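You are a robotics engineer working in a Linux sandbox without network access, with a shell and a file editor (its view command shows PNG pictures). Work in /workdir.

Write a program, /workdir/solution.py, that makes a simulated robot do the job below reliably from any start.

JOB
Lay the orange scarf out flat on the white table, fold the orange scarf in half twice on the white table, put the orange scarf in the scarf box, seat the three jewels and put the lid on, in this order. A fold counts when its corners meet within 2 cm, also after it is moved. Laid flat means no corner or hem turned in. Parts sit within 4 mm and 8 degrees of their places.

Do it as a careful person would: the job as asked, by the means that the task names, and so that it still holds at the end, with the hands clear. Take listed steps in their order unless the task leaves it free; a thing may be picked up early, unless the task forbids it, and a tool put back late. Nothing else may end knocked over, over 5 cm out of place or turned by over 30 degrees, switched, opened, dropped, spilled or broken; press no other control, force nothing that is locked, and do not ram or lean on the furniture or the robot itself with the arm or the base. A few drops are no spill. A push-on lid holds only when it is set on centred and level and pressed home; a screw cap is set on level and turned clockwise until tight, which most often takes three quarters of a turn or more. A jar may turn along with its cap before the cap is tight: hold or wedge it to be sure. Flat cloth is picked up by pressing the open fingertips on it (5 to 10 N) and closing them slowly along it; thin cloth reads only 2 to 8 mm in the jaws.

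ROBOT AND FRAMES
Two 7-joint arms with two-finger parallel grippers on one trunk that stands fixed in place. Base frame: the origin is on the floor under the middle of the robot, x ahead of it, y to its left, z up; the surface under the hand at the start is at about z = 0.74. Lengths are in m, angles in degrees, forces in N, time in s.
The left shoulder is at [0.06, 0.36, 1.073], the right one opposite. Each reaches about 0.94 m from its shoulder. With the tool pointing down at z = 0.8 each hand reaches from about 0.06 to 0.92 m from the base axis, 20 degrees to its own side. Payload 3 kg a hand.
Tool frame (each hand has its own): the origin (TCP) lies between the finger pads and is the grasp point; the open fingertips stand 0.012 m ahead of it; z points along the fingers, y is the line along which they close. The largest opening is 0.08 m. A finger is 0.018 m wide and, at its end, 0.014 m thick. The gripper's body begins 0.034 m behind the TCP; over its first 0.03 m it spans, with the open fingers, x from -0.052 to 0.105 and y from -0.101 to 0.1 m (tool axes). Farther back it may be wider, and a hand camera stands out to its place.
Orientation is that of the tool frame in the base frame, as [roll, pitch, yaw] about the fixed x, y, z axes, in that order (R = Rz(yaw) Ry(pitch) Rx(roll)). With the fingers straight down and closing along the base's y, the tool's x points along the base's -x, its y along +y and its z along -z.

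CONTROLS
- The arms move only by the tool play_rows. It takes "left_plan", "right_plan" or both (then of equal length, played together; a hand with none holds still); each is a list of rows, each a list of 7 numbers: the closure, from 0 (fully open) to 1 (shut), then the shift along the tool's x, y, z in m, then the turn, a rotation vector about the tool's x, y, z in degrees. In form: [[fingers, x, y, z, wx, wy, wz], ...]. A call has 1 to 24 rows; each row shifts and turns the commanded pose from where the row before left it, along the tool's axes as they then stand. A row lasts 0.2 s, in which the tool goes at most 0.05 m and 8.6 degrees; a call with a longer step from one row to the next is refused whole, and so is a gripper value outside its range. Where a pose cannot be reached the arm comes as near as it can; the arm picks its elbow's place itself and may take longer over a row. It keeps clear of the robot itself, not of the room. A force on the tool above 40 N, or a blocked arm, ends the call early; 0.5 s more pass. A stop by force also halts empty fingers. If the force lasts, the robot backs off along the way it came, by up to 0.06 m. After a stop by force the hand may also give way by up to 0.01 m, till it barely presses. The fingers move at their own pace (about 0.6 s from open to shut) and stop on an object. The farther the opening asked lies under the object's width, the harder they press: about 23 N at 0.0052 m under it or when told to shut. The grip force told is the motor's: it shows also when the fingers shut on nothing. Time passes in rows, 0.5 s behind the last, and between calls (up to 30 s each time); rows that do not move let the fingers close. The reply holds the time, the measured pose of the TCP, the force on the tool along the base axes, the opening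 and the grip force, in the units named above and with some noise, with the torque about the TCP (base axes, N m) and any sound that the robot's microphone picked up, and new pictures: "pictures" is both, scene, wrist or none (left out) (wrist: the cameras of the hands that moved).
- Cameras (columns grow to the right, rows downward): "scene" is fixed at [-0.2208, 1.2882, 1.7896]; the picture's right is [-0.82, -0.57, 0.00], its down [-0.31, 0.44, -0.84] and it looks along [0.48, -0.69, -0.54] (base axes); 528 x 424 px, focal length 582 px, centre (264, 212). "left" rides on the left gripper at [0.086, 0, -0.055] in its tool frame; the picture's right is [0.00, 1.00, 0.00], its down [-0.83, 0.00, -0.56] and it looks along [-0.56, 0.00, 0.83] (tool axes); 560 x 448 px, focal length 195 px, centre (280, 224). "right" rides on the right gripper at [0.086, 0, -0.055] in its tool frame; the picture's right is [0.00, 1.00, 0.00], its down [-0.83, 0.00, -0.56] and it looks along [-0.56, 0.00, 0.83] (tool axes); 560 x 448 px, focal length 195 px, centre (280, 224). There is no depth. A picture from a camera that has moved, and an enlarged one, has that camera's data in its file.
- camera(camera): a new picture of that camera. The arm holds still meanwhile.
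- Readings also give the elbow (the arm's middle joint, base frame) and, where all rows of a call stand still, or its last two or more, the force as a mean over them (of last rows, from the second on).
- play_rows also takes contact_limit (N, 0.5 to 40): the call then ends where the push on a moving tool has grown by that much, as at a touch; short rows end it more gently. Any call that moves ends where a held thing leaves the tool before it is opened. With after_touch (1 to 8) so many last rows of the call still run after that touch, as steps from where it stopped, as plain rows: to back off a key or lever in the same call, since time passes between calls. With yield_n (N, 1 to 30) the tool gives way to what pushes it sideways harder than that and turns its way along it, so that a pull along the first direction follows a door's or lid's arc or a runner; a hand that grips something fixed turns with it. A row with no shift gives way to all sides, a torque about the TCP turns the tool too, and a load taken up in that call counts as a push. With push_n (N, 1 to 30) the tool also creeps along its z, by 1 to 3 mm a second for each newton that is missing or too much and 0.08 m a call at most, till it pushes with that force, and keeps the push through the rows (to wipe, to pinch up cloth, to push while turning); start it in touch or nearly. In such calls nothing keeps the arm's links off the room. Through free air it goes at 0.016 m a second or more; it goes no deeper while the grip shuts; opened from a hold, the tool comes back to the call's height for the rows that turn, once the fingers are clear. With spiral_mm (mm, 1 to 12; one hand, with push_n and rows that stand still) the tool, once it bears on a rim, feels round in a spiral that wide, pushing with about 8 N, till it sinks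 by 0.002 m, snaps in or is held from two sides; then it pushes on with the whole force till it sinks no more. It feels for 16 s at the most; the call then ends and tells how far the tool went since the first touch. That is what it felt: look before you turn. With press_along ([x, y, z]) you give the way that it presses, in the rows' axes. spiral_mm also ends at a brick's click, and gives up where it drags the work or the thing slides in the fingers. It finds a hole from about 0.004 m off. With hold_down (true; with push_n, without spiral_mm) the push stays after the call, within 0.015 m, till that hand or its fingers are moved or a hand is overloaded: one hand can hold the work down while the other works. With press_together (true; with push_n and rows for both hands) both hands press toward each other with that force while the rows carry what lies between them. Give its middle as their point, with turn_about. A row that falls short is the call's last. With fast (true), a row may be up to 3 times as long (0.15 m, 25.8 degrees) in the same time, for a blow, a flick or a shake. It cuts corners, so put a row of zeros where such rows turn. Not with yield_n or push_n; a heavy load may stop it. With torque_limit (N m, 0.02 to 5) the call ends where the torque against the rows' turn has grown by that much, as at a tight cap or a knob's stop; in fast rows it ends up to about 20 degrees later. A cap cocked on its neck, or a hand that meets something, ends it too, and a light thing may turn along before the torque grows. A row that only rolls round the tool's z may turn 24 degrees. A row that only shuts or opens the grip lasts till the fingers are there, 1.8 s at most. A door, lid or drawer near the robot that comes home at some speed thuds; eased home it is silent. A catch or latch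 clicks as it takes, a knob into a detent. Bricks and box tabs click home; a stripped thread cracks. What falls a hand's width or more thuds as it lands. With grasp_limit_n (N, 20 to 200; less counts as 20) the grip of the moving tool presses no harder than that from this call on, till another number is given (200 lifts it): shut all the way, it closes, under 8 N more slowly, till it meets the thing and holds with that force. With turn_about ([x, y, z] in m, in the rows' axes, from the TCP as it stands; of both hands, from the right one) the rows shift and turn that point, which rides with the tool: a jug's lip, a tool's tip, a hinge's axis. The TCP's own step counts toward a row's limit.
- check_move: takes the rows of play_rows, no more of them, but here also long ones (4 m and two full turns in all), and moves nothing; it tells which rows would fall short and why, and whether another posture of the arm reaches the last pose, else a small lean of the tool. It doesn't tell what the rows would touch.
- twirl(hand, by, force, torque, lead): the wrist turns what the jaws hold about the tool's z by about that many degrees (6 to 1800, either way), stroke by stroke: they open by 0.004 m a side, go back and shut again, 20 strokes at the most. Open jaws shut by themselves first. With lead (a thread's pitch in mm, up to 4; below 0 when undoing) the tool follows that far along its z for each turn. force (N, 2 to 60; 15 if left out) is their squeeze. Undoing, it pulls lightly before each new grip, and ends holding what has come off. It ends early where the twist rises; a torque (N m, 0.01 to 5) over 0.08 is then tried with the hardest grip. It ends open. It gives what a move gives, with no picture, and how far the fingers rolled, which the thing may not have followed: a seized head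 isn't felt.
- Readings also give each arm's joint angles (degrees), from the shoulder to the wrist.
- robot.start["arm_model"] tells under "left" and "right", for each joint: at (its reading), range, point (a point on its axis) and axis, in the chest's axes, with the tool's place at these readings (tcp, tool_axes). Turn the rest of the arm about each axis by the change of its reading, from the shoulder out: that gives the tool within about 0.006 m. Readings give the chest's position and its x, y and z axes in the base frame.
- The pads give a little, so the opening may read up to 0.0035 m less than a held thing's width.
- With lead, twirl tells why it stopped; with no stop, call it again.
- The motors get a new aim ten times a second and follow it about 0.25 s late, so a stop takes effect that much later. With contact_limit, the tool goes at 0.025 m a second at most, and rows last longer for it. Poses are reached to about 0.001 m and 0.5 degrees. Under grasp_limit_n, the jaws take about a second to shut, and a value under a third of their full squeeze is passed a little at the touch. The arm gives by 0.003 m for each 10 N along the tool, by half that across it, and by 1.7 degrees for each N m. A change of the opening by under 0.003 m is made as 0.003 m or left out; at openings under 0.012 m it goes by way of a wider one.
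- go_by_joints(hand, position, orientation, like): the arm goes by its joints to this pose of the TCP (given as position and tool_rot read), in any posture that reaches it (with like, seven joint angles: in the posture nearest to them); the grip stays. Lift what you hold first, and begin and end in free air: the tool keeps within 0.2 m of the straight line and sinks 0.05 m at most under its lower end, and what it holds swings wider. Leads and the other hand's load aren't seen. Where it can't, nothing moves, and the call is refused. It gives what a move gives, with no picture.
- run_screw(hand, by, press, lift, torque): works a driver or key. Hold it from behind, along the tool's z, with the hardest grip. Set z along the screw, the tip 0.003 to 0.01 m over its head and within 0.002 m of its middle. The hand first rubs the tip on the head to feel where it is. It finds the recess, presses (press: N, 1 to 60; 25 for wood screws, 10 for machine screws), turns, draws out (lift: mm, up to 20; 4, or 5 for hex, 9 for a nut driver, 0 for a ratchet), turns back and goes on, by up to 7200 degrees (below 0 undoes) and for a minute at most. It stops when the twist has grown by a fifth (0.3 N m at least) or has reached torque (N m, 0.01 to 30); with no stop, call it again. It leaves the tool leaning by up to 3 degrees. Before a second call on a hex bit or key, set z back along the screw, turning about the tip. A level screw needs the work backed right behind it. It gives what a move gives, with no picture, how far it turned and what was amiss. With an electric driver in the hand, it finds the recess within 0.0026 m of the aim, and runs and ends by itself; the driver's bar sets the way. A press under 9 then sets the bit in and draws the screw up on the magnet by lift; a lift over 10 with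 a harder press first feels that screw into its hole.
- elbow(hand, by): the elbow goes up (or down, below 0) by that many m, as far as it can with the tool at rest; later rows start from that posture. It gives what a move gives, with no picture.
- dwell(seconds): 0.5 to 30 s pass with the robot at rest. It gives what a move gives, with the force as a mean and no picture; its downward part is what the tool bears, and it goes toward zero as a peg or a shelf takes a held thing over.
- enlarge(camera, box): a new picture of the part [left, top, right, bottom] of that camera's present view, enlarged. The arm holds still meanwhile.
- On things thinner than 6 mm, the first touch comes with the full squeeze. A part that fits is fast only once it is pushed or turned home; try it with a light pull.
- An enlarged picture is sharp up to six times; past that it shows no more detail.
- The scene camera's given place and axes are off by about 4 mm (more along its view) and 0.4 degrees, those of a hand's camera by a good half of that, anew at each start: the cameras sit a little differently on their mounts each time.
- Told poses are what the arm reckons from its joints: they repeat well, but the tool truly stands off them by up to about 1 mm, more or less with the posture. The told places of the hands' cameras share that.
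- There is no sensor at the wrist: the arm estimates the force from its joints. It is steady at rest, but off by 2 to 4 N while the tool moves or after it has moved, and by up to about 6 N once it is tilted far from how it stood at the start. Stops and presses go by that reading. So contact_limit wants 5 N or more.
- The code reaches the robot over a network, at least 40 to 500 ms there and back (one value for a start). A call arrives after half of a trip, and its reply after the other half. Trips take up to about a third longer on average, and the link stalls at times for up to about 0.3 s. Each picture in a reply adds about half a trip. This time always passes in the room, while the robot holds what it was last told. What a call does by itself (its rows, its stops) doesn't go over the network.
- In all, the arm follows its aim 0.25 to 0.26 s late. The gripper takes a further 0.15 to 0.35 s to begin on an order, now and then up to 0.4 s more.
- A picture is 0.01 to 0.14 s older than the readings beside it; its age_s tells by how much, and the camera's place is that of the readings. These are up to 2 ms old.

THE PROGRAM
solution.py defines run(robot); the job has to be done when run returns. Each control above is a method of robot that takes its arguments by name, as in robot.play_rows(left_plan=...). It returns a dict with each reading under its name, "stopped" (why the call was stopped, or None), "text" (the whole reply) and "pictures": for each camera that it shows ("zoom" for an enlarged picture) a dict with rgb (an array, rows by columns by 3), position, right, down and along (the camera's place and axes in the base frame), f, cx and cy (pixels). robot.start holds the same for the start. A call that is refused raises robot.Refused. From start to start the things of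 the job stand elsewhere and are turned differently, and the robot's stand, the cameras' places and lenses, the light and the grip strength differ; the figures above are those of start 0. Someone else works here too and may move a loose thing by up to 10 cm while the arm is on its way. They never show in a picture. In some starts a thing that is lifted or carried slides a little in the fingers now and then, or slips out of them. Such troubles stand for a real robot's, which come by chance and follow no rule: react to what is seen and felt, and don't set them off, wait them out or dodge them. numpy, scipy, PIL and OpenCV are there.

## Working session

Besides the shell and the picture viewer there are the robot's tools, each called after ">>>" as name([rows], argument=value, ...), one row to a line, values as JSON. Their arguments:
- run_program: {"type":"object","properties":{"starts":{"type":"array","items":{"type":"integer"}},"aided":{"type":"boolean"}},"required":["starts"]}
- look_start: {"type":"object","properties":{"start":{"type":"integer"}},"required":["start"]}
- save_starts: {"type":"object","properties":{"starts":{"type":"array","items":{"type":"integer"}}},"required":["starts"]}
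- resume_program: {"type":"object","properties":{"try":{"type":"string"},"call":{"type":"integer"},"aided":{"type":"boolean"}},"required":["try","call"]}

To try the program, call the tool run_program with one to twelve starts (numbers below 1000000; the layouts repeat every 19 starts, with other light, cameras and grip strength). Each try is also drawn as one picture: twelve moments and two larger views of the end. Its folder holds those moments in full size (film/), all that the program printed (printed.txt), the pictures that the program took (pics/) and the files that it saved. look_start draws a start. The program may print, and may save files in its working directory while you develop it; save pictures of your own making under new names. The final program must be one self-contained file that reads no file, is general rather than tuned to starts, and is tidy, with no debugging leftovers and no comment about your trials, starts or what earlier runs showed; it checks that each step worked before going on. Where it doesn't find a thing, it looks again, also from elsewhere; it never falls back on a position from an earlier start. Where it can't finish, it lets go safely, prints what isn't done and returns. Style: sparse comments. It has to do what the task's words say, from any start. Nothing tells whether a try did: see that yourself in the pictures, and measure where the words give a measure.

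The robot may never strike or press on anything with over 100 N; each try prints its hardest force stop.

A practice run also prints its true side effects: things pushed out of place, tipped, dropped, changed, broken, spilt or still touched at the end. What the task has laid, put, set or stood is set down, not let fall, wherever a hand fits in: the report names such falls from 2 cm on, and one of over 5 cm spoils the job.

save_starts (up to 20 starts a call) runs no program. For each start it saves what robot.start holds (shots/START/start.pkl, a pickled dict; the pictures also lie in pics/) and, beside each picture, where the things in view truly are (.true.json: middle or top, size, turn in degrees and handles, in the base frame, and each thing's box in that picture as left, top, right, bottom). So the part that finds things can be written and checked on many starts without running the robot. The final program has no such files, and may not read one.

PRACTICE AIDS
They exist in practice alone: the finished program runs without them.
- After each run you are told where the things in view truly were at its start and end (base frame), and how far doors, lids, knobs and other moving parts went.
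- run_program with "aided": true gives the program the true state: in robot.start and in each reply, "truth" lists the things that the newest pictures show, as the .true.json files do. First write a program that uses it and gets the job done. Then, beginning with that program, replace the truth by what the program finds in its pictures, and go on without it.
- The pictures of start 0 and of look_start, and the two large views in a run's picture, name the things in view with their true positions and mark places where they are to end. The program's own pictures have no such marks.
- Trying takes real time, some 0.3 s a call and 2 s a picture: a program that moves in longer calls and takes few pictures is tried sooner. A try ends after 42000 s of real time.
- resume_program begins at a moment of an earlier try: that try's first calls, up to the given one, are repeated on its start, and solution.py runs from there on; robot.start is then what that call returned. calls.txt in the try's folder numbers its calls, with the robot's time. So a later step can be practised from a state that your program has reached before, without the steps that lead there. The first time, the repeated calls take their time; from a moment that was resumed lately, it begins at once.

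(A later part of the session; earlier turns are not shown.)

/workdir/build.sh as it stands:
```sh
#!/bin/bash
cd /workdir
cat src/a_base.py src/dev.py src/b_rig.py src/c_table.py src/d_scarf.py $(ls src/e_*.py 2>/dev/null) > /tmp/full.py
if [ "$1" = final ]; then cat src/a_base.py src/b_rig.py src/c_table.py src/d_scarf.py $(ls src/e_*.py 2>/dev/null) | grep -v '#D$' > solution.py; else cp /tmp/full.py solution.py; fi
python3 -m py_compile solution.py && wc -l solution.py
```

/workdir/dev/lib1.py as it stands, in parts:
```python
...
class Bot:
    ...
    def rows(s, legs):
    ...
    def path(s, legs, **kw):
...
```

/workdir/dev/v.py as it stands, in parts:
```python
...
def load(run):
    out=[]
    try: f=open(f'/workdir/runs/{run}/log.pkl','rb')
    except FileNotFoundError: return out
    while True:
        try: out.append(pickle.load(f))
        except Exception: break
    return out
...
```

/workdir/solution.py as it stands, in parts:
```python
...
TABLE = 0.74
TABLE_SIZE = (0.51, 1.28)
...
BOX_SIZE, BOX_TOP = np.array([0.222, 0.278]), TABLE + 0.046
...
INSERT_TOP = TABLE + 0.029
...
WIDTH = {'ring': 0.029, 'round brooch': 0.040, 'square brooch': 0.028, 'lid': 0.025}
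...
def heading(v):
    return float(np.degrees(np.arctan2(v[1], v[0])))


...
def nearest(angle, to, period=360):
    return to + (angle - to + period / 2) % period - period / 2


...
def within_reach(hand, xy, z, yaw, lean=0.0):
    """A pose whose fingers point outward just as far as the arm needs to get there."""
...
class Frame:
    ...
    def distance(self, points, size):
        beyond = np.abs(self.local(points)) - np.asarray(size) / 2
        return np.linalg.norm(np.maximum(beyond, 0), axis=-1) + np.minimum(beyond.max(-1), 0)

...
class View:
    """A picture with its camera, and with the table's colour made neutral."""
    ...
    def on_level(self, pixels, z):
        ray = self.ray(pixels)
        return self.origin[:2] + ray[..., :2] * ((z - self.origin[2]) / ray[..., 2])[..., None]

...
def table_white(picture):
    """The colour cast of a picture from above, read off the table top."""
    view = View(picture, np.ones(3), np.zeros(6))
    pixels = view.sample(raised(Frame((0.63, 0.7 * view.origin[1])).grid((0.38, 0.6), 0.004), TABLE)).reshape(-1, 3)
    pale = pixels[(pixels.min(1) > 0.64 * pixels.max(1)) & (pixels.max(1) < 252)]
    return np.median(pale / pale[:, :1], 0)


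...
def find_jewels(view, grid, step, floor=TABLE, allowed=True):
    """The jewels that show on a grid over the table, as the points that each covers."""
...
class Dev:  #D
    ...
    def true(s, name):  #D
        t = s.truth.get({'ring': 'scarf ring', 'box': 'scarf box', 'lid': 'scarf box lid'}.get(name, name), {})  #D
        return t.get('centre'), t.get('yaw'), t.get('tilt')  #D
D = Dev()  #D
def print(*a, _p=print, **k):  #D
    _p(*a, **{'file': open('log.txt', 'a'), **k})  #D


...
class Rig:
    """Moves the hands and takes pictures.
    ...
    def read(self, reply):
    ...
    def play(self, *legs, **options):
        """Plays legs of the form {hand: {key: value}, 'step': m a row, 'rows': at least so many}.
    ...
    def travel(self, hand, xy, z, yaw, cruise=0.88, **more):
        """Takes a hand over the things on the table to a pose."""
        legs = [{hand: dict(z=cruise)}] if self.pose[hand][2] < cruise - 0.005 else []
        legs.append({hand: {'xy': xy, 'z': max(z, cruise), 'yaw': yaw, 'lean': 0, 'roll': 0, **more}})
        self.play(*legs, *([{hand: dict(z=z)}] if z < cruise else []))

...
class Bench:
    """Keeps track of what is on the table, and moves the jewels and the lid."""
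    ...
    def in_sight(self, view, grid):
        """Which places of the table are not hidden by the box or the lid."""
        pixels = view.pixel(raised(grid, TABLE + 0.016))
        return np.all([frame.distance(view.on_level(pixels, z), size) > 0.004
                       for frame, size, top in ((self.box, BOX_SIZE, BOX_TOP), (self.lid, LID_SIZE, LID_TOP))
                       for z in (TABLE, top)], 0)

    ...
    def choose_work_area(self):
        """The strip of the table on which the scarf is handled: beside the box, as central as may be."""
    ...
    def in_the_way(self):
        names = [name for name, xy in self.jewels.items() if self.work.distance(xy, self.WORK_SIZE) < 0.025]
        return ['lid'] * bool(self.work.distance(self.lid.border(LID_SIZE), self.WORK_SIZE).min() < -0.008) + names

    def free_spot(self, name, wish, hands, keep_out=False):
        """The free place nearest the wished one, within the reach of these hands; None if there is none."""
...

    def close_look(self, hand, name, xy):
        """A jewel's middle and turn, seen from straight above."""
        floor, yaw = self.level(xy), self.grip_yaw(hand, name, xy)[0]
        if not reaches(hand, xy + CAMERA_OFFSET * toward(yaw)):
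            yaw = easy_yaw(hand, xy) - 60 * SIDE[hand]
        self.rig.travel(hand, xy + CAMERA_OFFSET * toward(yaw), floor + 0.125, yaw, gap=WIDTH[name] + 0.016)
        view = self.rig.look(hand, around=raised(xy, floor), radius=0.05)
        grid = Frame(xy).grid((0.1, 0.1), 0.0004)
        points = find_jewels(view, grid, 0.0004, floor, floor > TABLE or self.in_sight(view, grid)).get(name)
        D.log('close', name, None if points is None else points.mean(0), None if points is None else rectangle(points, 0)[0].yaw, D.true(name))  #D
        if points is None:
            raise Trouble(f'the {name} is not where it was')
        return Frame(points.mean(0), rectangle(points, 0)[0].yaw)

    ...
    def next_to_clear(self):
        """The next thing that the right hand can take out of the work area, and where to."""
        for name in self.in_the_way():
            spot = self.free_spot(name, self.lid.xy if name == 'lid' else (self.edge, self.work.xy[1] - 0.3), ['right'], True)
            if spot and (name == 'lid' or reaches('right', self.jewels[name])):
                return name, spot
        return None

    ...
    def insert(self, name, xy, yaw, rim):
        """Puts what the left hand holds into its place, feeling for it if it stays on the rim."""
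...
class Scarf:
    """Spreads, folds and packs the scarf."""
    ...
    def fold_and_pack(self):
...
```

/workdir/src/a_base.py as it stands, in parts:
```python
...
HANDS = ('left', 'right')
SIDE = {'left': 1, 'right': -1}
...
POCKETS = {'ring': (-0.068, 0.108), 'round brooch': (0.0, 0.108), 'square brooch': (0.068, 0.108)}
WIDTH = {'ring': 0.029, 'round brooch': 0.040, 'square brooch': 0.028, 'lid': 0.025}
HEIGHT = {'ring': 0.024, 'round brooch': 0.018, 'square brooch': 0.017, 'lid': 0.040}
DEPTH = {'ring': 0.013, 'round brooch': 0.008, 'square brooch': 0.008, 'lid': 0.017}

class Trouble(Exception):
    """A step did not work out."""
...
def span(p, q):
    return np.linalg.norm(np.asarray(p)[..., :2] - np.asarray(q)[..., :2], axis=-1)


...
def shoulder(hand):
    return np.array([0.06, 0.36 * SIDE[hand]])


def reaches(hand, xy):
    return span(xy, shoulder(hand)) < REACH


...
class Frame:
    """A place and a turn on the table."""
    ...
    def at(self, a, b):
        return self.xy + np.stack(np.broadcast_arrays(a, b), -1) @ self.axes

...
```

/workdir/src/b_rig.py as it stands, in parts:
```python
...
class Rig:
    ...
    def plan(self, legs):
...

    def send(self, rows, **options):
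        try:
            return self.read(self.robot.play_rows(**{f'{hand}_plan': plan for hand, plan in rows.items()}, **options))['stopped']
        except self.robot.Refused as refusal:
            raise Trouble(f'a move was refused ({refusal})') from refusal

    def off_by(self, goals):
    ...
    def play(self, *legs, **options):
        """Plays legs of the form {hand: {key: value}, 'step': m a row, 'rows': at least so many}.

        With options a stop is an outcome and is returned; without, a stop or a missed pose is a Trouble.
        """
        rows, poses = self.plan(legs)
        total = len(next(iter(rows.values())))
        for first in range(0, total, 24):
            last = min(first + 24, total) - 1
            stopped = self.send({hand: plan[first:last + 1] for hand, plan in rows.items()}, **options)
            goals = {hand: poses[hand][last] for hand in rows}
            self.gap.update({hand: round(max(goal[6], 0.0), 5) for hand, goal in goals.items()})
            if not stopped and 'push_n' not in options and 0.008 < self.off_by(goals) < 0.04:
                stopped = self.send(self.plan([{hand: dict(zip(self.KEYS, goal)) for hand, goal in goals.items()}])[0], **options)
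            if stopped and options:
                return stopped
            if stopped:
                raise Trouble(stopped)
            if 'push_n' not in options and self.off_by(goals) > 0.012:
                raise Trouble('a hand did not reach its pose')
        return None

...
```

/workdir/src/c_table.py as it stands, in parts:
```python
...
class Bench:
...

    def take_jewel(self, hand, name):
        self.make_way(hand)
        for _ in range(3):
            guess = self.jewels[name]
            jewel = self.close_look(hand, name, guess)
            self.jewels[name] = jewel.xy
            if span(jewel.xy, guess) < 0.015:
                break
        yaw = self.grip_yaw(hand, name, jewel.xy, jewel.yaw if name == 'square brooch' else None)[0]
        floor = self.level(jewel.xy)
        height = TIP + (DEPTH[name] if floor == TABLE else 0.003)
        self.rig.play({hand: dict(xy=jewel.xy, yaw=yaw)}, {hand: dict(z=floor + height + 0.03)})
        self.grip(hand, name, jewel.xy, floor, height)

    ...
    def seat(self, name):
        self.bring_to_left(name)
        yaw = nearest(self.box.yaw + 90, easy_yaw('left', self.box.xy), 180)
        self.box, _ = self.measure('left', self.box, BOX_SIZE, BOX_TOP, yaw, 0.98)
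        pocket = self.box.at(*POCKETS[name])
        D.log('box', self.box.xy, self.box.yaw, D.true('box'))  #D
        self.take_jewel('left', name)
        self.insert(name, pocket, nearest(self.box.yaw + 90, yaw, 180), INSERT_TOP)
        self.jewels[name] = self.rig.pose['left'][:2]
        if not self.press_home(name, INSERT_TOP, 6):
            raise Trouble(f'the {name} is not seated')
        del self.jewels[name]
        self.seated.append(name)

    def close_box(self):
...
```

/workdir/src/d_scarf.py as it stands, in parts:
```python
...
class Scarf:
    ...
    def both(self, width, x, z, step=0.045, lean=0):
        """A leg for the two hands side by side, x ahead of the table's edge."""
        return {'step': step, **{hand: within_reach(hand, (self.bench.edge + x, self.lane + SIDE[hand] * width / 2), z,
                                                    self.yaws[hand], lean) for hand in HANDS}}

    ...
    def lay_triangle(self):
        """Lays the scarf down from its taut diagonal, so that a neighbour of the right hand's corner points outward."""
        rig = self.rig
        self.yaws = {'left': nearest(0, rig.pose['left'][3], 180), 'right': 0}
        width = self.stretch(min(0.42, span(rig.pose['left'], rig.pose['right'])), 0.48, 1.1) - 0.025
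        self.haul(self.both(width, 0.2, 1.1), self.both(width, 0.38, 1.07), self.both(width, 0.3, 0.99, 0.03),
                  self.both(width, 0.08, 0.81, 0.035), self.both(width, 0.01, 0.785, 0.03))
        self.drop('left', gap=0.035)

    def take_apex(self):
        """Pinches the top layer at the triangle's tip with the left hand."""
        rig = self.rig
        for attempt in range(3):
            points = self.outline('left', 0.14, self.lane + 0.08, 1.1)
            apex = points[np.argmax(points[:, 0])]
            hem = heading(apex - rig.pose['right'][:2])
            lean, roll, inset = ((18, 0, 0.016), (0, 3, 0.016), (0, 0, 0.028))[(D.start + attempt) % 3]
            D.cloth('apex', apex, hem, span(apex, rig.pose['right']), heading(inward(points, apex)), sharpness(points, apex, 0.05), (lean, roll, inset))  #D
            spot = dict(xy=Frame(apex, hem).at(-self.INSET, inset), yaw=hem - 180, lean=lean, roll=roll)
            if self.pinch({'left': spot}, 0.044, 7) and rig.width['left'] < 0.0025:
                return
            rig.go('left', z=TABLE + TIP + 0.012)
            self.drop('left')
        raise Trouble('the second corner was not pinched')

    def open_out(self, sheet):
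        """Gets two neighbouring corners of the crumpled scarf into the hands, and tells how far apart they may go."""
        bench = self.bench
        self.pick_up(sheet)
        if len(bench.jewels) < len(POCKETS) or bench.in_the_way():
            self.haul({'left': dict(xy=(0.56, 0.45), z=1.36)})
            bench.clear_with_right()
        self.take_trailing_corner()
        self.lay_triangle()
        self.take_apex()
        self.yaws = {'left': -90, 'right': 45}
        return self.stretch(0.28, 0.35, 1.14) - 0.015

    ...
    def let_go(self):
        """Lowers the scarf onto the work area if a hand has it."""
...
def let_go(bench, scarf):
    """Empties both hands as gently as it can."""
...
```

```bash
        """Lets the scarf hang before the table and draws it over the edge onto the top."""
        self.haul(self.both(width, 0.15, 1.14), self.both(width, -0.03, 1.12), self.both(width, -0.03, 0.95),
                  self.both(width, 0.17, 0.79, 0.03), self.both(width, 0.345, 0.775, 0.03))
        self.smooth_off(width, 0.365, -1)

    def spread_from_afar(self, width):
        """Lets the scarf hang from its near hem and lays it down again toward the robot."""
        self.haul(self.both(width, 0.2, 1.14), self.both(width, 0.47, 1.11), {'rows': 3}, self.both(width, 0.38, 1.04, 0.03),
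                  self.both(width, 0.15, 0.82, 0.03), self.both(width, 0.075, 0.775, 0.025))
        self.smooth_off(width, 0.055, 1)

    def lay_flat(self, sheet):
        """Works on the scarf till it lies flat in the work area."""
        for _ in range(6):
            far = [sheet.corner[key] for key in (self.FAR_LEFT, self.FAR_RIGHT)]
            if sheet.matches(SCARF, 0.011, 0.013):
                return sheet
            if sheet.has_hem(self.NEAR_LEFT, self.NEAR_RIGHT):
                self.spread_from_afar(self.take_hem(sheet.corner[self.NEAR_LEFT], sheet.corner[self.NEAR_RIGHT], 1))
            elif sheet.has_hem(self.FAR_LEFT, self.FAR_RIGHT) and all(map(reaches, HANDS, far)):
                self.spread_over_edge(self.take_hem(*far, -1))
            else:
                self.spread_over_edge(self.open_out(sheet))
            sheet = self.watch()
        raise Trouble('the scarf did not come to lie flat')

    def seen_corner(self, hand, guess, direction):
        """The scarf's outermost point in a direction, near a guess, as one hand's camera sees it."""
        view = self.rig.look(hand, around=raised(guess, TABLE), radius=0.07)
        grid = Frame(guess).grid((0.14, 0.14), 0.001)
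        points = grid[cloth_mask(view.sample(raised(grid, TABLE + 0.002)), 0.001) & (grid[..., 0] > self.bench.edge + 0.003)]
        if len(points) < 500:
            raise Trouble('a corner of the scarf was not seen')
        return points[np.argmax(points @ direction)]

    def double_over(self, width, lean):
        """Draws the lower half of the hanging scarf onto the table and lays the upper half back over it."""
        rig, edge = self.rig, self.bench.edge
        self.yaws = self.SQUARE_ON
        self.haul(*[self.both(width, x, z, step, lean) for x, z, step in (
            (-0.03, 1.1, 0.045), (-0.03, 1.0, 0.045), (0.15, 0.85, 0.03), (0.355, 0.8, 0.03), (0.315, 0.845, 0.025), (0.235, 0.865, 0.025))])
        hem = {hand: self.seen_corner(hand, (edge + 0.06, rig.pose[hand][1]), (-1, SIDE[hand])) for hand in HANDS}
        D.cloth('hem', hem['left'], hem['right'], dict(rig.width))  #D
        target = Frame((hem['left'] + hem['right']) / 2, heading(hem['left'] - hem['right']) - 90)
        self.haul(*[{'step': step, **{hand: dict(xy=target.at(ahead, SIDE[hand] * width / 2), z=z) for hand in HANDS}}
                    for ahead, z, step in ((0.11, 0.84, 0.025), (0.06, 0.81, 0.02), (0.022, 0.775, 0.015))])
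        self.drop(*HANDS)

    def first_fold(self, sheet):
        self.double_over(self.take_hem(sheet.corner[self.NEAR_LEFT], sheet.corner[self.NEAR_RIGHT], 1), 0)
        sheet = self.watch()
        if not sheet.matches((SCARF / 2, SCARF), 0.016, 0.025):
            raise Trouble('the first fold is not true')
        return sheet

    def second_fold(self, sheet):
        rig = self.rig
        width = sheet.size[0] - 2 * self.INSET - 0.002
        force, roll = ((12, 2), (10, 3), (14, 0), (14, 2))[D.start % 4]
        for attempt in range(3):
            yaw = sheet.frame.yaw
            near = dict(xy=Frame(sheet.corner[self.NEAR_RIGHT], yaw).at(self.INSET, 0.015), yaw=yaw, roll=roll)
            D.log('two-layer', force, roll)  #D
            if self.pinch({'left': near}, 0.046, force, 2) and rig.width['left'] > 0.0022:
                break
            rig.go('left', z=TABLE + TIP + 0.012)
            self.drop('left')
            sheet = self.watch()
            force, roll = ((14, 3), (16, 1.5))[attempt % 2]
        else:
            raise Trouble('the two layers were not pinched')
        guess = sheet.corner[self.FAR_RIGHT]
        rig.play({'left': dict(z=0.79, lean=42, roll=0),
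                  'right': dict(xy=guess + (0.04, -0.03), z=0.9, yaw=180 + yaw, lean=10)})
        corner = self.seen_corner('right', guess, (1, -1))
        D.cloth('crease', corner)  #D
        if not self.pinch({'right': dict(xy=Frame(corner, yaw).at(-self.INSET, 0.016))}, 0.046, 10, 2):
            raise Trouble('the crease was not pinched')
        self.lane = np.clip(0.0, self.lane - 0.1, self.lane + 0.1)
        middle = np.array([self.bench.edge + 0.13, self.lane])
        legs = [{hand: dict(z=0.86, lean=lean) for hand, lean in zip(HANDS, (32, 16))}]
        for turn in np.linspace(0, 90, 7):
            legs.append({hand: dict(xy=middle - SIDE[hand] * width / 2 * toward(-turn), z=1.12, lean=22,
                                    yaw=90 - 90 * SIDE[hand] - turn) for hand in HANDS})
        self.haul(*legs)
        self.double_over(width, 20)
        sheet = self.watch()
        if not sheet.matches(SCARF / 2, 0.025, 0.035):
            raise Trouble('the second fold is not true')
        return sheet

    def pack(self, sheet):
        rig, box = self.rig, self.bench.box
        inside = Frame(box.at(*INSIDE), box.yaw)
        out = sheet.frame.yaw + 135
        yaw = out - 90 - 180 * (out - 90 > 0)
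        force, roll = ((14, 3), (14, 5), (18, 2))[D.start % 3]
        spot = dict(xy=sheet.corner[self.NEAR_LEFT] - 0.022 * toward(out), yaw=yaw, roll=roll)
        D.log('four-layer', force, roll, yaw)  #D
        self.pinch({'left': spot}, 0.056, force, 4)
        if D.start % 2:
            way = min((box.yaw + 45, box.yaw + 135), key=lambda a: abs(nearest(a, out) - out))
        else:
            way = min(box.yaw + np.array([45, 135, 225, 315]), key=lambda a: abs(nearest(a, 80) - 80))
        yaw = nearest(yaw + way - out, easy_yaw('left', inside.xy))
        at = lambda ahead, z, step=0.02: {'left': within_reach('left', inside.xy + ahead * toward(way), z, yaw), 'step': step}
        if D.start % 2:
            rig.play({'left': dict(z=1.06, roll=0), 'step': 0.03}, at(-0.135, 1.06, 0.04), {'rows': 5}, at(-0.135, 0.985))
        else:
            rig.play({'left': dict(z=0.8, roll=0), 'step': 0.02}, at(-0.26, 0.81), at(-0.14, 0.83), at(-0.04, 0.83))
        rig.look('left', FULL); D.cloth('over', way)  #D
        rig.play(at(0.06, 0.8), at(0.095, 0.772, 0.012))
        rig.look('left', FULL); D.cloth('in')  #D
        self.drop('left', gap=0.03)
        self.bench.measure('left', box, BOX_SIZE, BOX_TOP, nearest(box.yaw, 0, 90))
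        D.cloth('packed')  #D

    def fold_and_pack(self):
        bench = self.bench
        bench.clear_with_left()
        self.lane = bench.work.xy[1]
        sheet = self.watch(bench.cloth[:, 1].mean() if len(bench.cloth) else None)
        if not sheet.matches(((SCARF, SCARF), (SCARF / 2, SCARF), (SCARF / 2, SCARF / 2))[self.folds], 0.02, 0.03):
            self.folds = 0
        if self.folds == 0:
            sheet = self.first_fold(self.lay_flat(sheet))
            self.folds = 1
        if self.folds == 1:
            sheet = self.second_fold(sheet)
            self.folds = 2
        self.pack(sheet)
        self.packed = True
        bench.cloth = bench.cloth[:0]

    def let_go(self):
        """Lowers the scarf onto the work area if a hand has it."""
        rig, bench = self.rig, self.bench
        hands = [hand for hand in HANDS if self.holds(hand) and hand not in bench.held]
        if len(hands) == 2:
            rig.play({hands.pop(): dict(gap=0.03)}, {'rows': 3}, grasp_limit_n=200)
        for hand in hands:
            bench.let_go(OTHER[hand])
            rig.park(OTHER[hand])
            if rig.pose[hand][2] > 0.79 or rig.pose[hand][0] < bench.edge + 0.03:
                x, y = bench.edge + 0.16, bench.work.xy[1]
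                yaw = nearest(rig.pose[hand][3], easy_yaw(hand, (x, y)), 180)
                rig.play({hand: within_reach(hand, rig.pose[hand][:2], max(rig.pose[hand][2], 1.2), rig.pose[hand][3])},
                         {hand: within_reach(hand, (x, y - 0.08), 1.24, yaw)},
                         {hand: within_reach(hand, (x, y + 0.08), 0.785, yaw), 'step': 0.03})
            self.drop(hand, gap=0.03)


def let_go(bench, scarf):
    """Empties both hands as gently as it can."""
    for step in (scarf.let_go, lambda: bench.let_go('left'), lambda: bench.let_go('right')) * 2:
        try:
            step()
        except Trouble as trouble:
            print(f'While letting go: {trouble}.')


def run(robot):
    rig = Rig(robot)
    bench = Bench(rig)
    scarf = Scarf(rig, bench)
    for _ in range(14):
        try:
            bench.prepare()
            if not scarf.packed:
                scarf.fold_and_pack()
            for name in POCKETS:
                if name not in bench.seated:
                    bench.seat(name)
            bench.close_box()
            break
        except SystemExit: return  #D
        except Trouble as trouble:
            print(f'Trying again: {trouble}.')
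            D.trouble(trouble, rig)  #D
            let_go(bench, scarf)
    try:
        rig.park(*HANDS)
    except Trouble as trouble:
        print(f'While taking the hands away: {trouble}.')
    undone = ['folding and packing the scarf'] * (not scarf.packed)
    undone += [f'seating the {name}' for name in POCKETS if name not in bench.seated] + ['putting the lid on'] * (not bench.closed)
    print(f'Not done: {", ".join(undone)}.' if undone else 'Done.')
_run = run  #D
def run(robot):  #D
    try: _run(robot)  #D
    except SystemExit: pass  #D
    except Exception: import traceback; D.log('CRASH', traceback.format_exc())  #D
EOF
./build.sh && ls shots | tr '\n' ' ' && ls dev && python3 -c "
import json,glob
t=json.load(open(glob.glob('shots/0/pics/*scene.true.json')[0])); print(type(t)); 
for x in (t if isinstance(t,list) else t['things']): print({k:v for k,v in x.items() if k not in('box',)})
" | cut -c1-260
```

```text
1269 solution.py
0 1 10 11 12 13 14 15 16 17 18 2 3 4 5 6 7 8 9 c1.py
c2.py
e1.py
e10.py
e2.py
e3.py
e4.py
e5.py
e6.py
e7.py
e8.py
e9.py
lay.py
lg.sh
lib0.py
lib1.py
mont.py
t1.py
t2.py
t3.py
t4.py
t5.py
t6.py
t7.py
t8.py
v.py
v1.py
v2.py
v3.py
v4.py
v5.py
<class 'dict'>
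{'name': 'orange scarf', 'centre': [0.652, 0.003, 0.756], 'corners': [[0.635, 0.135, 0.75], [0.575, -0.081, 0.76], [0.703, -0.117, 0.747], [0.694, 0.132, 0.754]], 'top_z': 0.782, 'own_corners': [[0.654, 0.109, 0.741], [0.726, 0.046, 0.741], [0.629, -0.033, 0.7
{'name': 'white table', 'top': [0.685, 0.04, 0.74], 'size': [0.51, 1.28], 'yaw': 0.0}
{'name': 'scarf box inside', 'top': [0.602, 0.358, 0.744], 'size': [0.212, 0.212], 'yaw': -65.0}
{'name': 'scarf box', 'centre': [0.614, 0.333, 0.763], 'size': [0.222, 0.278, 0.046], 'yaw': -155.0, 'tilt': 0, 'foot_top_z': [0.74, 0.786]}
{'name': 'scarf box lid', 'centre': [0.762, -0.361, 0.761], 'size': [0.231, 0.287, 0.043], 'yaw': 109.0, 'tilt': 0, 'foot_top_z': [0.74, 0.783]}
{'name': 'scarf ring', 'centre': [0.499, -0.017, 0.752], 'size': [0.029, 0.029, 0.024], 'yaw': -67.0, 'tilt': 0, 'foot_top_z': [0.74, 0.764]}
{'name': 'round brooch', 'centre': [0.484, -0.106, 0.749], 'size': [0.04, 0.04, 0.018], 'yaw': -86.0, 'tilt': 0, 'foot_top_z': [0.74, 0.758]}
{'name': 'square brooch', 'centre': [0.507, -0.329, 0.749], 'size': [0.028, 0.028, 0.017], 'yaw': 110.0, 'tilt': 0, 'foot_top_z': [0.74, 0.757]}
```

```bash
cd /workdir && python3 - <<'EOF'
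p='src/a_base.py'; s=open(p).read()
s=s.replace("'lid': 0.040}","'lid': 0.043}").replace("'lid': 0.017}","'lid': 0.018}")
open(p,'w').write(s)
p='src/d_scarf.py'; s=open(p).read()
s=s.replace("""    for step in (scarf.let_go, lambda: bench.let_go('left'), lambda: bench.let_go('right')) * 2:
        try:
            step()
        except Trouble as trouble:
            print(f'While letting go: {trouble}.')
""","""    for step in (scarf.let_go, lambda: bench.let_go('left'), lambda: bench.let_go('right')):
        for _ in range(3):
            try:
                step()
                break
            except Trouble as trouble:
                print(f'While letting go: {trouble}.')
""")
open(p,'w').write(s)
EOF
./build.sh; mkdir -p /tmp/w && cd /tmp/w && cat > /workdir/dev/feas.py <<'EOF'
import json,glob,sys,numpy as np
sys.path.insert(0,'/workdir')
from solution import *
from builtins import print
for k in range(19):
    T={}
    for f in glob.glob(f'/workdir/shots/{k}/pics/*.true.json'):
        for x in json.load(open(f))['things']: T[x['name']]=x
    b=Bench(None); c=T['white table']['top']; b.table=Frame(c); b.edge=c[0]-0.264
    b.box=Frame(T['scarf box']['centre'],T['scarf box']['yaw']); b.lid=Frame(T['scarf box lid']['centre'],T['scarf box lid']['yaw'])
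    b.jewels={n:np.array(T[m]['centre'][:2]) for n,m in (('ring','scarf ring'),('round brooch',)*2,('square brooch',)*2) if m in T}
    b.choose_work_area(); out=[]
    for name in b.in_the_way():
        if name!='lid' and reaches('left',b.jewels[name]):
            s=b.free_spot(name,(b.edge,b.box.xy[1]+0.1),['left'],True)
            if s: b.jewels[name]=s.xy; out.append('L'+name[:2])
    while e:=b.next_to_clear():
        if e[0]=='lid': out.append(f'lid{span(b.lid.xy,e[1].xy):.2f}'); b.lid=e[1]
        else: b.jewels[e[0]]=e[1].xy; out.append('R'+e[0][:2])
    far=max(span((b.edge+0.365,b.work.xy[1]+SIDE[h]*0.157),shoulder(h)) for h in HANDS)
    pk=max(span(b.box.at(*p),shoulder('left')) for p in POCKETS.values())
    b.jewels={}
    print(k,round(b.edge,3),b.work.xy[1].round(2),out,'left over',b.in_the_way(),'far',far.round(2),'pocket',pk.round(2),'lidR',span(b.lid.xy,shoulder('right')).round(2),'lid handover',getattr(b.free_spot('lid',(b.edge+0.15,0),HANDS),'xy',np.zeros(2)).round(2),'box',b.box.xy,round(b.box.yaw), len(T))
EOF
python3 /workdir/dev/feas.py
```

```text
1271 solution.py
0 0.421 -0.06 ['Lri', 'Lro', 'lid0.07'] left over [] far 0.77 pocket 0.67 lidR 0.71 lid handover [ 0.57 -0.02] box [0.614 0.333] -155 8
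1 0.371 0.03 ['Lri', 'Lsq', 'lid0.04'] left over [] far 0.72 pocket 0.78 lidR 0.61 lid handover [ 0.52 -0.  ] box [0.716 0.376] -98 8
2 0.371 -0.02 ['Lri', 'lid0.11'] left over [] far 0.71 pocket 0.61 lidR 0.67 lid handover [ 0.52 -0.  ] box [0.689 0.376] 49 8
3 0.371 0.0 ['Lri', 'Lro', 'Lsq'] left over [] far 0.71 pocket 0.69 lidR 0.67 lid handover [ 0.52 -0.01] box [0.696 0.397] 168 8
4 0.371 -0.06 ['Lsq', 'Rri'] left over [] far 0.73 pocket 0.72 lidR 0.63 lid handover [ 0.52 -0.02] box [0.697 0.304] -6 8
5 0.421 -0.03 ['Lri', 'Lsq', 'lid0.01'] left over [] far 0.76 pocket 0.78 lidR 0.62 lid handover [0.57 0.  ] box [0.736 0.357] -158 8
6 0.371 0.02 ['Lri', 'Lro', 'Lsq'] left over [] far 0.71 pocket 0.65 lidR 0.6 lid handover [ 0.52 -0.01] box [0.626 0.395] 1 8
7 0.421 -0.03 ['Lro', 'lid0.14'] left over [] far 0.76 pocket 0.75 lidR 0.71 lid handover [ 0.57 -0.01] box [0.686 0.339] -67 8
8 0.421 0.07 ['Lri', 'lid0.11'] left over [] far 0.77 pocket 0.75 lidR 0.71 lid handover [0.57 0.  ] box [0.716 0.449] -164 8
9 0.371 0.05 ['Lri', 'Lsq'] left over [] far 0.72 pocket 0.68 lidR 0.6 lid handover [ 0.52 -0.  ] box [0.626 0.389] -85 8
10 0.371 0.02 ['Lro'] left over [] far 0.71 pocket 0.7 lidR 0.62 lid handover [ 0.52 -0.01] box [0.725 0.416] 27 8
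11 0.421 -0.06 ['Lri', 'Lsq', 'lid0.04'] left over [] far 0.77 pocket 0.59 lidR 0.61 lid handover [ 0.57 -0.01] box [0.729 0.309] 69 8
12 0.371 -0.14 ['Lri', 'Lro', 'Lsq', 'lid0.04'] left over [] far 0.76 pocket 0.77 lidR 0.64 lid handover [ 0.55 -0.08] box [0.686 0.214] -79 8
13 0.421 -0.01 ['Lro', 'lid0.05'] left over [] far 0.76 pocket 0.69 lidR 0.66 lid handover [ 0.57 -0.01] box [0.704 0.38 ] 20 8
14 0.421 -0.02 ['Lri', 'Lsq'] left over [] far 0.76 pocket 0.69 lidR 0.63 lid handover [ 0.57 -0.01] box [0.658 0.355] -12 8
15 0.371 -0.01 ['Lri', 'Lsq', 'lid0.16'] left over [] far 0.71 pocket 0.5 lidR 0.66 lid handover [ 0.52 -0.  ] box [0.626 0.361] 113 8
16 0.421 -0.09 ['Lri', 'Lsq', 'lid0.10'] left over [] far 0.78 pocket 0.73 lidR 0.7 lid handover [ 0.6  -0.04] box [0.665 0.299] -148 8
17 0.421 -0.12 ['Lri', 'Lro', 'lid0.08'] left over [] far 0.79 pocket 0.81 lidR 0.7 lid handover [ 0.6  -0.06] box [0.752 0.266] -161 8
18 0.371 -0.08 ['Lri', 'Lro', 'Lsq'] left over [] far 0.73 pocket 0.56 lidR 0.6 lid handover [ 0.55 -0.03] box [0.566 0.309] 158 8
```

```bash
cd /tmp/w && cat > /workdir/dev/vis.py <<'EOF'
import sys,glob,numpy as np
sys.path[:0]=['/workdir','/workdir/dev']
from solution import *
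from builtins import print
from v import load
NM={'ring':'scarf ring','round brooch':'round brooch','square brooch':'square brooch'}
bad=n=0
for d in sorted(glob.glob(f'/workdir/runs/{sys.argv[1]}_start*')):
    run=d.split('/')[-1]; P=load(run)
    for i,p in enumerate(P):
        T=p['truth']
        if p['tag'] not in('survey','close_look') or 'scarf box' not in T or 'scarf box lid' not in T: continue
        if p['tag']=='survey' and i>30: continue
        b=Bench(None); b.table=Frame(T['white table']['top'])
        b.box=Frame(T['scarf box']['centre'],T['scarf box']['yaw']); b.lid=Frame(T['scarf box lid']['centre'],T['scarf box lid']['yaw'])
        v=View(p['pic'],p['white'] if p['white'] is not None else table_white(p['pic']),p['mount'])
        if p['tag']=='survey':
            grid=b.table.grid(TABLE_SIZE,0.0015); f=find_jewels(v,grid,0.0015,allowed=b.in_sight(v,grid)); lim=0.02
        else:
            xy=v.on_level(np.array([v.rgb.shape[1]/2,v.rgb.shape[0]/2]),TABLE)
            if b.box.distance(xy,BOX_SIZE)<0: continue
            grid=Frame(xy).grid((0.1,0.1),0.0004); f=find_jewels(v,grid,0.0004,TABLE,b.in_sight(v,grid)); lim=0.002
            if not f: print(run,i,'nothing')
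        for k,pts in f.items():
            n+=1
            e=span(pts.mean(0),T[NM[k]]['centre']) if NM[k] in T else 9
            if e>lim: bad+=1; print(run,i,p['tag'],k,round(e,4),pts.mean(0).round(3))
print(n,bad)
EOF
python3 /workdir/dev/vis.py '01[34]'
```

```text
013_start105 3 close_look round brooch 0.0022 [ 0.477 -0.143]
013_start6 3 close_look ring 0.0024 [0.509 0.072]
013_start6 5 close_look round brooch 0.0036 [ 0.582 -0.147]
013_start6 7 close_look square brooch 0.0026 [ 0.473 -0.165]
013_start95 3 close_look ring 0.0043 [ 0.499 -0.013]
321 5
```

```bash
cd /workdir && python3 - <<'EOF'
p='src/c_table.py'; s=open(p).read()
s=s.replace("def take_jewel(self, hand, name):","def take_jewel(self, hand, name, lean=0):")
s=s.replace("""        self.rig.play({hand: dict(xy=jewel.xy, yaw=yaw)}, {hand: dict(z=floor + height + 0.03)})
""","""        self.rig.play({hand: dict(within_reach(hand, jewel.xy, floor + height, yaw, lean), z=floor + 0.11)},
                      {hand: dict(z=floor + height + 0.03)})
""")
s=s.replace("""        pocket = self.box.at(*POCKETS[name])
""","""        pocket, yaw, lean = self.box.at(*POCKETS[name]), nearest(self.box.yaw + 90, yaw, 180), 0
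        if not reaches('left', pocket):
            away = heading(pocket - shoulder('left'))
            yaw, lean = nearest(yaw, away, 90) if name == 'square brooch' else away, 8
""").replace("""        self.take_jewel('left', name)
        self.insert(name, pocket, nearest(self.box.yaw + 90, yaw, 180), INSERT_TOP)""","""        self.take_jewel('left', name, lean)
        self.insert(name, pocket, yaw, INSERT_TOP)""")
open(p,'w').write(s)
EOF
./build.sh; cat > dev/mock.py <<'EOF'
"""Kinematic dry run: catches Python errors, refused rows and poses out of reach."""
import sys, json, glob, numpy as np
sys.path.insert(0,'/workdir')
import solution as S
from scipy.spatial.transform import Rotation as R
class Robot:
    class Refused(Exception): pass
    def __init__(s):
        s.p={'left':np.array([.53,.3,1.03]),'right':np.array([.59,-.27,1.05])}; s.R={h:R.from_euler('xyz',[180,0,180],degrees=True) for h in s.p}
        s.w={h:.08 for h in s.p}; s.t=0; s.thing=.002; s.start=s.reply(); s.worst={}
    def reply(s,stopped=None):
        r={'clock':s.t,'stopped':stopped,'text':''}
        for h in s.p: r.update({h+'_position':s.p[h].copy(),h+'_tool_rot':s.R[h].as_euler('xyz',degrees=True),h+'_grip_width':s.w[h]})
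        return r
    def play_rows(s,**k):
        fr=[f for f in __import__('traceback').extract_stack() if 'solution' in f.filename]
        names=[f.name for f in fr if f.name not in('send','play','go','haul','run','<module>')]
        n=max(len(k.get(h+'_plan',[])) for h in s.p); assert 1<=n<=24
        for i in range(n):
            for h in s.p:
                if h+'_plan' not in k: continue
                row=np.array(k[h+'_plan'][i]); assert np.linalg.norm(row[1:4])<=.05 and np.linalg.norm(row[4:])<=8.6,(names,row)
                s.p[h]=s.p[h]+s.R[h].apply(row[1:4]); s.R[h]=s.R[h]*R.from_rotvec(row[4:],degrees=True)
                s.w[h]=max((1-row[0])*.08, s.thing if row[0]>.99 else 0)
                f=s.R[h].as_matrix()[:,2]; w=s.p[h]-.21*f-np.array([.06,.36*S.SIDE[h],1.073]); L=np.hypot(w@f,np.linalg.norm(np.cross(w,f))-.088)
                if L>.712: s.worst[names[-1]+h[0]]=round(max(L,s.worst.get(names[-1]+h[0],0)),3)
            s.t+=.2
            if k.get('contact_limit') and names[-1]=='lower' and i==n-2: return s.reply('touch')
            if k.get('contact_limit') and names[-1]=='stretch' and i==n-4: return s.reply('touch')
        s.t+=1
        return s.reply()
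for k in map(int,sys.argv[1:]):
    T={}
    for f in glob.glob(f'/workdir/shots/{k}/pics/*.true.json'):
        for x in json.load(open(f))['things']: T[x['name']]=x
    ro=Robot(); rig=S.Rig(ro); b=S.Bench(rig); sc=S.Scarf(rig,b); S.D.start=k; F=S.Frame
    c=T['white table']['top']; b.table=F(c); b.edge=c[0]-.264
    b.box=F(T['scarf box']['centre'],T['scarf box']['yaw']); b.lid=F(T['scarf box lid']['centre'],T['scarf box lid']['yaw'])
    b.jewels={n:np.array(T[m]['centre'][:2]) for n,m in (('ring','scarf ring'),('round brooch',)*2,('square brooch',)*2)}
    b.choose_work_area(); y=b.work.xy[1]; e=b.edge
    rig.look=lambda *a,**k:None; b.survey=lambda *a:None
    S.fit_cuboid=lambda v,f,*a:f
    def close(hand,name,xy): rig.travel(hand,xy,.87,0); ro.thing=S.WIDTH[name]; return F(xy,10)
    b.close_look=close
    tl=S.Bench.take_lid
    def take_lid(hand): ro.thing=.025; tl(b,hand)
    b.take_lid=take_lid
    rect=lambda x,yy,sx,sy,a=0:F((x,yy),a).grid((sx,sy),.001).reshape(-1,2)
    tri=rect(e+.02,y,.345,.345,45); tri=tri[tri[:,0]>e+.02]
    near=rect(e+.21,y,.345,.345); near=near[(near-(e+.21,y))@(1,-1)<.25]
    far=rect(e+.21,y,.345,.345); far=far[(far-(e+.21,y))@(-1,-1)<.25]
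    seq=[rect(.63,.05,.13,.27,10),rect(e+.22,y,.4,.1,40),tri,near,far,rect(e+.21,y,.345,.345),rect(e+.12,y,.1725,.345),None]
    def outline(hand,x,yy,z):
        rig.travel(hand,(e+x,yy),z,0,gap=.08); ro.thing=.002 if len(seq)>2 else .003
        p=seq.pop(0) if len(seq)>1 else rect(e+.12,sc.lane,.1725,.1725)
        if p[:,1].mean()-yy>.1 and hand=='left' and len(seq)==7 and z==1.13: seq.insert(0,p)
        return p
    sc.outline=outline; sc.seen_corner=lambda h,g,d:np.array(g)
    tc=S.Scarf.take_trailing_corner
    def trail(): ro.thing=.002; tc(sc)
    sc.take_trailing_corner=trail
    ph=S.Bench.press_home; b.press_home=lambda *a:ph(b,*a) or True
    try:
        sc.fold_and_pack(); t1=ro.t
        for n in S.POCKETS: b.seat(n)
        b.close_box(); print(k,'ok',round(t1),round(ro.t),ro.worst)
    except S.Trouble as t: print(k,'TROUBLE',t,[f.name for f in __import__('traceback').extract_tb(sys.exc_info()[2])],ro.worst)
EOF
cd /tmp/w && python3 /workdir/dev/mock.py 0 1 5 7 8 11 12 16 17 18 2>&1 | tail -30
```

```text
1275 solution.py
0 TROUBLE a hand did not reach its pose ['<module>', 'fold_and_pack', 'second_fold', 'play'] {}
1 TROUBLE a hand did not reach its pose ['<module>', 'fold_and_pack', 'second_fold', 'play'] {}
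5 TROUBLE a hand did not reach its pose ['<module>', 'fold_and_pack', 'second_fold', 'play'] {}
7 TROUBLE a hand did not reach its pose ['<module>', 'fold_and_pack', 'second_fold', 'play'] {}
8 TROUBLE a hand did not reach its pose ['<module>', 'fold_and_pack', 'second_fold', 'play'] {}
11 TROUBLE a hand did not reach its pose ['<module>', 'fold_and_pack', 'second_fold', 'play'] {}
12 TROUBLE a hand did not reach its pose ['<module>', 'fold_and_pack', 'second_fold', 'play'] {}
16 TROUBLE the second corner was not pinched ['<module>', 'fold_and_pack', 'lay_flat', 'open_out', 'take_apex'] {'pinchl': np.float64(0.735), 'take_apexl': np.float64(0.733), 'dropl': np.float64(0.733), 'travell': np.float64(0.726)}
17 TROUBLE the second corner was not pinched ['<module>', 'fold_and_pack', 'lay_flat', 'open_out', 'take_apex'] {'pinchl': np.float64(0.751), 'take_apexl': np.float64(0.749), 'dropl': np.float64(0.749), 'travell': np.float64(0.743)}
18 TROUBLE a hand did not reach its pose ['<module>', 'fold_and_pack', 'second_fold', 'play'] {}
```

```bash
cd /workdir && python3 - <<'EOF'
p='src/d_scarf.py'; s=open(p).read()
s=s.replace("((18, 0, 0.016), (0, 3, 0.016), (0, 0, 0.028))","((15, 0, 0.016), (8, 3, 0.016), (8, 0, 0.028))")
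s=s.replace("spot = dict(xy=Frame(apex, hem).at(-self.INSET, inset), yaw=hem - 180, lean=lean, roll=roll)","spot = dict(xy=Frame(apex, hem).at(-inset, self.INSET), yaw=hem - 90, lean=lean, roll=roll)")
s=s.replace("self.yaws = {'left': -90, 'right': 45}","self.yaws = {'left': 0, 'right': 45}")
s=s.replace("self.both(width, 0.08, 0.81, 0.035), self.both(width, 0.01, 0.785, 0.03))","self.both(width, 0.07, 0.81, 0.035), self.both(width, -0.015, 0.78, 0.03))")
open(p,'w').write(s)
p='src/b_rig.py'; s=open(p).read()
s=s.replace("""    def send(self, rows, **options):
        try:
            return self.read(self.robot.play_rows(**{f'{hand}_plan': plan for hand, plan in rows.items()}, **options))['stopped']
        except self.robot.Refused as refusal:
            raise Trouble(f'a move was refused ({refusal})') from refusal
""","""    def send(self, rows, goals, **options):
        try:
            reply = self.robot.play_rows(**{f'{hand}_plan': plan for hand, plan in rows.items()}, **options)
        except self.robot.Refused as refusal:
            raise Trouble(f'a move was refused ({refusal})') from refusal
        for hand, goal in goals.items():
            self.pose[hand][3] = (self.pose[hand][3] + goal[3]) / 2  # the yaw is counted on through a half turn
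            self.gap[hand] = round(max(goal[6], 0.0), 5)
        return self.read(reply)['stopped']
""")
s=s.replace("""            stopped = self.send({hand: plan[first:last + 1] for hand, plan in rows.items()}, **options)
            goals = {hand: poses[hand][last] for hand in rows}
            self.gap.update({hand: round(max(goal[6], 0.0), 5) for hand, goal in goals.items()})
""","""            goals = {hand: poses[hand][last] for hand in rows}
            stopped = self.send({hand: plan[first:last + 1] for hand, plan in rows.items()}, goals, **options)
""").replace("""                stopped = self.send(self.plan([{hand: dict(zip(self.KEYS, goal)) for hand, goal in goals.items()}])[0], **options)
""","""                rest, _ = self.plan([{hand: dict(zip(self.KEYS, goal)) for hand, goal in goals.items()}])
                stopped = self.send(rest, goals, **options)
""")
open(p,'w').write(s)
p='dev/mock.py'; s=open(p).read()
s=s.replace("seq=[rect(.63,.05,","seq=[rect(.63,y,").replace("        if p[:,1].mean()-yy>.1 and hand=='left' and len(seq)==7 and z==1.13: seq.insert(0,p)\n","")
s=s.replace("rect(e+.02,y,.345,.345,45); tri=tri[tri[:,0]>e+.02]","rect(e-.01,y,.345,.345,45); tri=tri[tri[:,0]>e+.0]")
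open(p,'w').write(s)
EOF
./build.sh; cd /tmp/w && python3 /workdir/dev/mock.py 0 1 5 7 8 11 12 16 17 18 2>&1 | tail -30
```

```text
1279 solution.py
0 ok 331 498 {}
1 ok 334 502 {}
5 ok 334 506 {}
7 ok 313 510 {'travelr': np.float64(0.729), 'take_jewelr': np.float64(0.723)}
8 ok 311 485 {}
11 ok 332 496 {}
12 ok 352 490 {}
16 TROUBLE the second corner was not pinched ['<module>', 'fold_and_pack', 'lay_flat', 'open_out', 'take_apex'] {'pinchl': np.float64(0.717), 'take_apexl': np.float64(0.715), 'dropl': np.float64(0.715)}
17 TROUBLE the second corner was not pinched ['<module>', 'fold_and_pack', 'lay_flat', 'open_out', 'take_apex'] {'pinchl': np.float64(0.733), 'take_apexl': np.float64(0.731), 'dropl': np.float64(0.731), 'travell': np.float64(0.723)}
18 ok 329 477 {}
```

```bash
cd /tmp/w && rm -f log.txt; python3 /workdir/dev/mock.py 17 7 >/dev/null; grep -E "work|watch|trail|apex|grip|set down|tip" log.txt | cut -c1-150
```

```text
    0|0 work [0.651, -0.1186]
   13|0 grip ring 0.029 [0.487, -0.216, 0.765, -68.4497, 0.0, -0.0] (None, None, None)
   25|0 set down ring [0.4975, 0.3725]
   36|0 grip round brooch 0.04 [0.511, -0.282, 0.76, -69.9123, 1.9319, 0.5176] (None, None, None)
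   48|0 set down round brooch [0.4975, 0.2825]
   51|0 watch [0.129, 0.269] 0.0351 10.0 [0.0, 0.0, 0.0, 0.0] [1, 1, 1, 1] None None
   51|0 tip [0.5595, -0.0088] -35.0
   75|0 grip lid 0.025 [0.754, -0.402, 0.777, 89.0, 0.0, 0.0] (None, None, None)
   84|0 set down lid [0.7525, -0.4825]
  100|0 trail [0.52, -0.2847] 85.0 0.2554 None None
  124|0 apex [0.6542, -0.1186] 40.7216 0.3275 180.0 0.2554 (8, 0, 0.028) None None
  155|0 watch [0.344, 0.344] 0.1145 0.0 [0.0, 0.0, 0.0, 0.0672] [1, 1, 1, 0] None None
  187|0 watch [0.344, 0.344] 0.1146 0.0 [0.0, 0.067, 0.0, 0.0] [1, 0, 1, 1] None None
  187|0 tip [0.4731, 0.0393] -45.034
  210|0 trail [0.459, -0.2906] 44.9429 0.2557 None None
  234|0 apex [0.6273, -0.2906] 10.3732 0.2249 135.0 0.2554 (8, 0, 0.028) None None
  250|0 apex [0.6273, -0.2043] 29.8076 0.255 135.0 0.2554 (15, 0, 0.016) None None
  266|0 apex [0.6273, -0.2043] 29.8076 0.255 135.0 0.2554 (8, 3, 0.016) None None
    0|0 work [0.651, -0.0345]
   13|0 grip round brooch 0.04 [0.515, -0.177, 0.76, -64.7254, 0.0, 0.0] (None, None, None)
   25|0 set down round brooch [0.4975, 0.4575]
   28|0 watch [0.129, 0.269] 0.0351 10.0 [0.0, 0.0, 0.0, 0.0] [1, 1, 1, 1] None None
   28|0 tip [0.5595, 0.0753] -35.0
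   52|0 grip lid 0.025 [0.763, -0.255, 0.777, 80.0, 0.0, 0.0] (None, None, None)
   62|0 set down lid [0.7675, -0.3975]
   78|0 trail [0.52, -0.2006] 85.0 0.2554 None None
  101|0 apex [0.6542, -0.0345] 40.7216 0.3275 -180.0 0.2554 (8, 3, 0.016) None None
  133|0 watch [0.344, 0.344] 0.1145 0.0 [0.0, 0.0, 0.0, 0.0672] [1, 1, 1, 0] None None
  165|0 watch [0.344, 0.344] 0.1146 0.0 [0.0, 0.067, 0.0, 0.0] [1, 0, 1, 1] None None
  198|0 watch [0.344, 0.344] 0.119 0.0 [0.0, 0.0, 0.0, 0.0] [1, 1, 1, 1] None None
  230|0 watch [0.172, 0.344] 0.0597 0.0 [0.0, 0.0, 0.0, 0.0] [1, 1, 1, 1] None None
  278|0 watch [0.172, 0.172] 0.0299 0.0 [0.0, 0.0, 0.0, 0.0] [1, 1, 1, 1] None None
  326|0 grip ring 0.029 [0.782, 0.023, 0.765, 42.9447, 11.5911, -3.1058] (None, None, None)
  336|0 set down ring [0.5725, -0.0075]
  353|0 grip ring 0.029 [0.5725, -0.0075, 0.765, -50.6433, 0.0, 0.0] (None, None, None)
  381|0 grip round brooch 0.04 [0.4975, 0.4575, 0.76, -2.4365, -0.0, 0.0] (None, None, None)
  409|0 grip square brooch 0.028 [0.475, -0.343, 0.76, 10.0, 0.0, -0.0] (None, None, None)
  419|0 set down square brooch [0.5725, -0.0075]
  436|0 grip square brooch 0.028 [0.5725, -0.0075, 0.76, -80.0, 0.0, 0.0] (None, None, None)
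  466|0 grip lid 0.025 [0.7675, -0.3975, 0.777, 90.0, 0.0, 0.0] (None, None, None)
  477|0 set down lid [0.5725, -0.0075]
  492|0 grip lid 0.025 [0.5725, -0.0075, 0.777, 0.0, 0.0, 0.0] (None, None, None)
```

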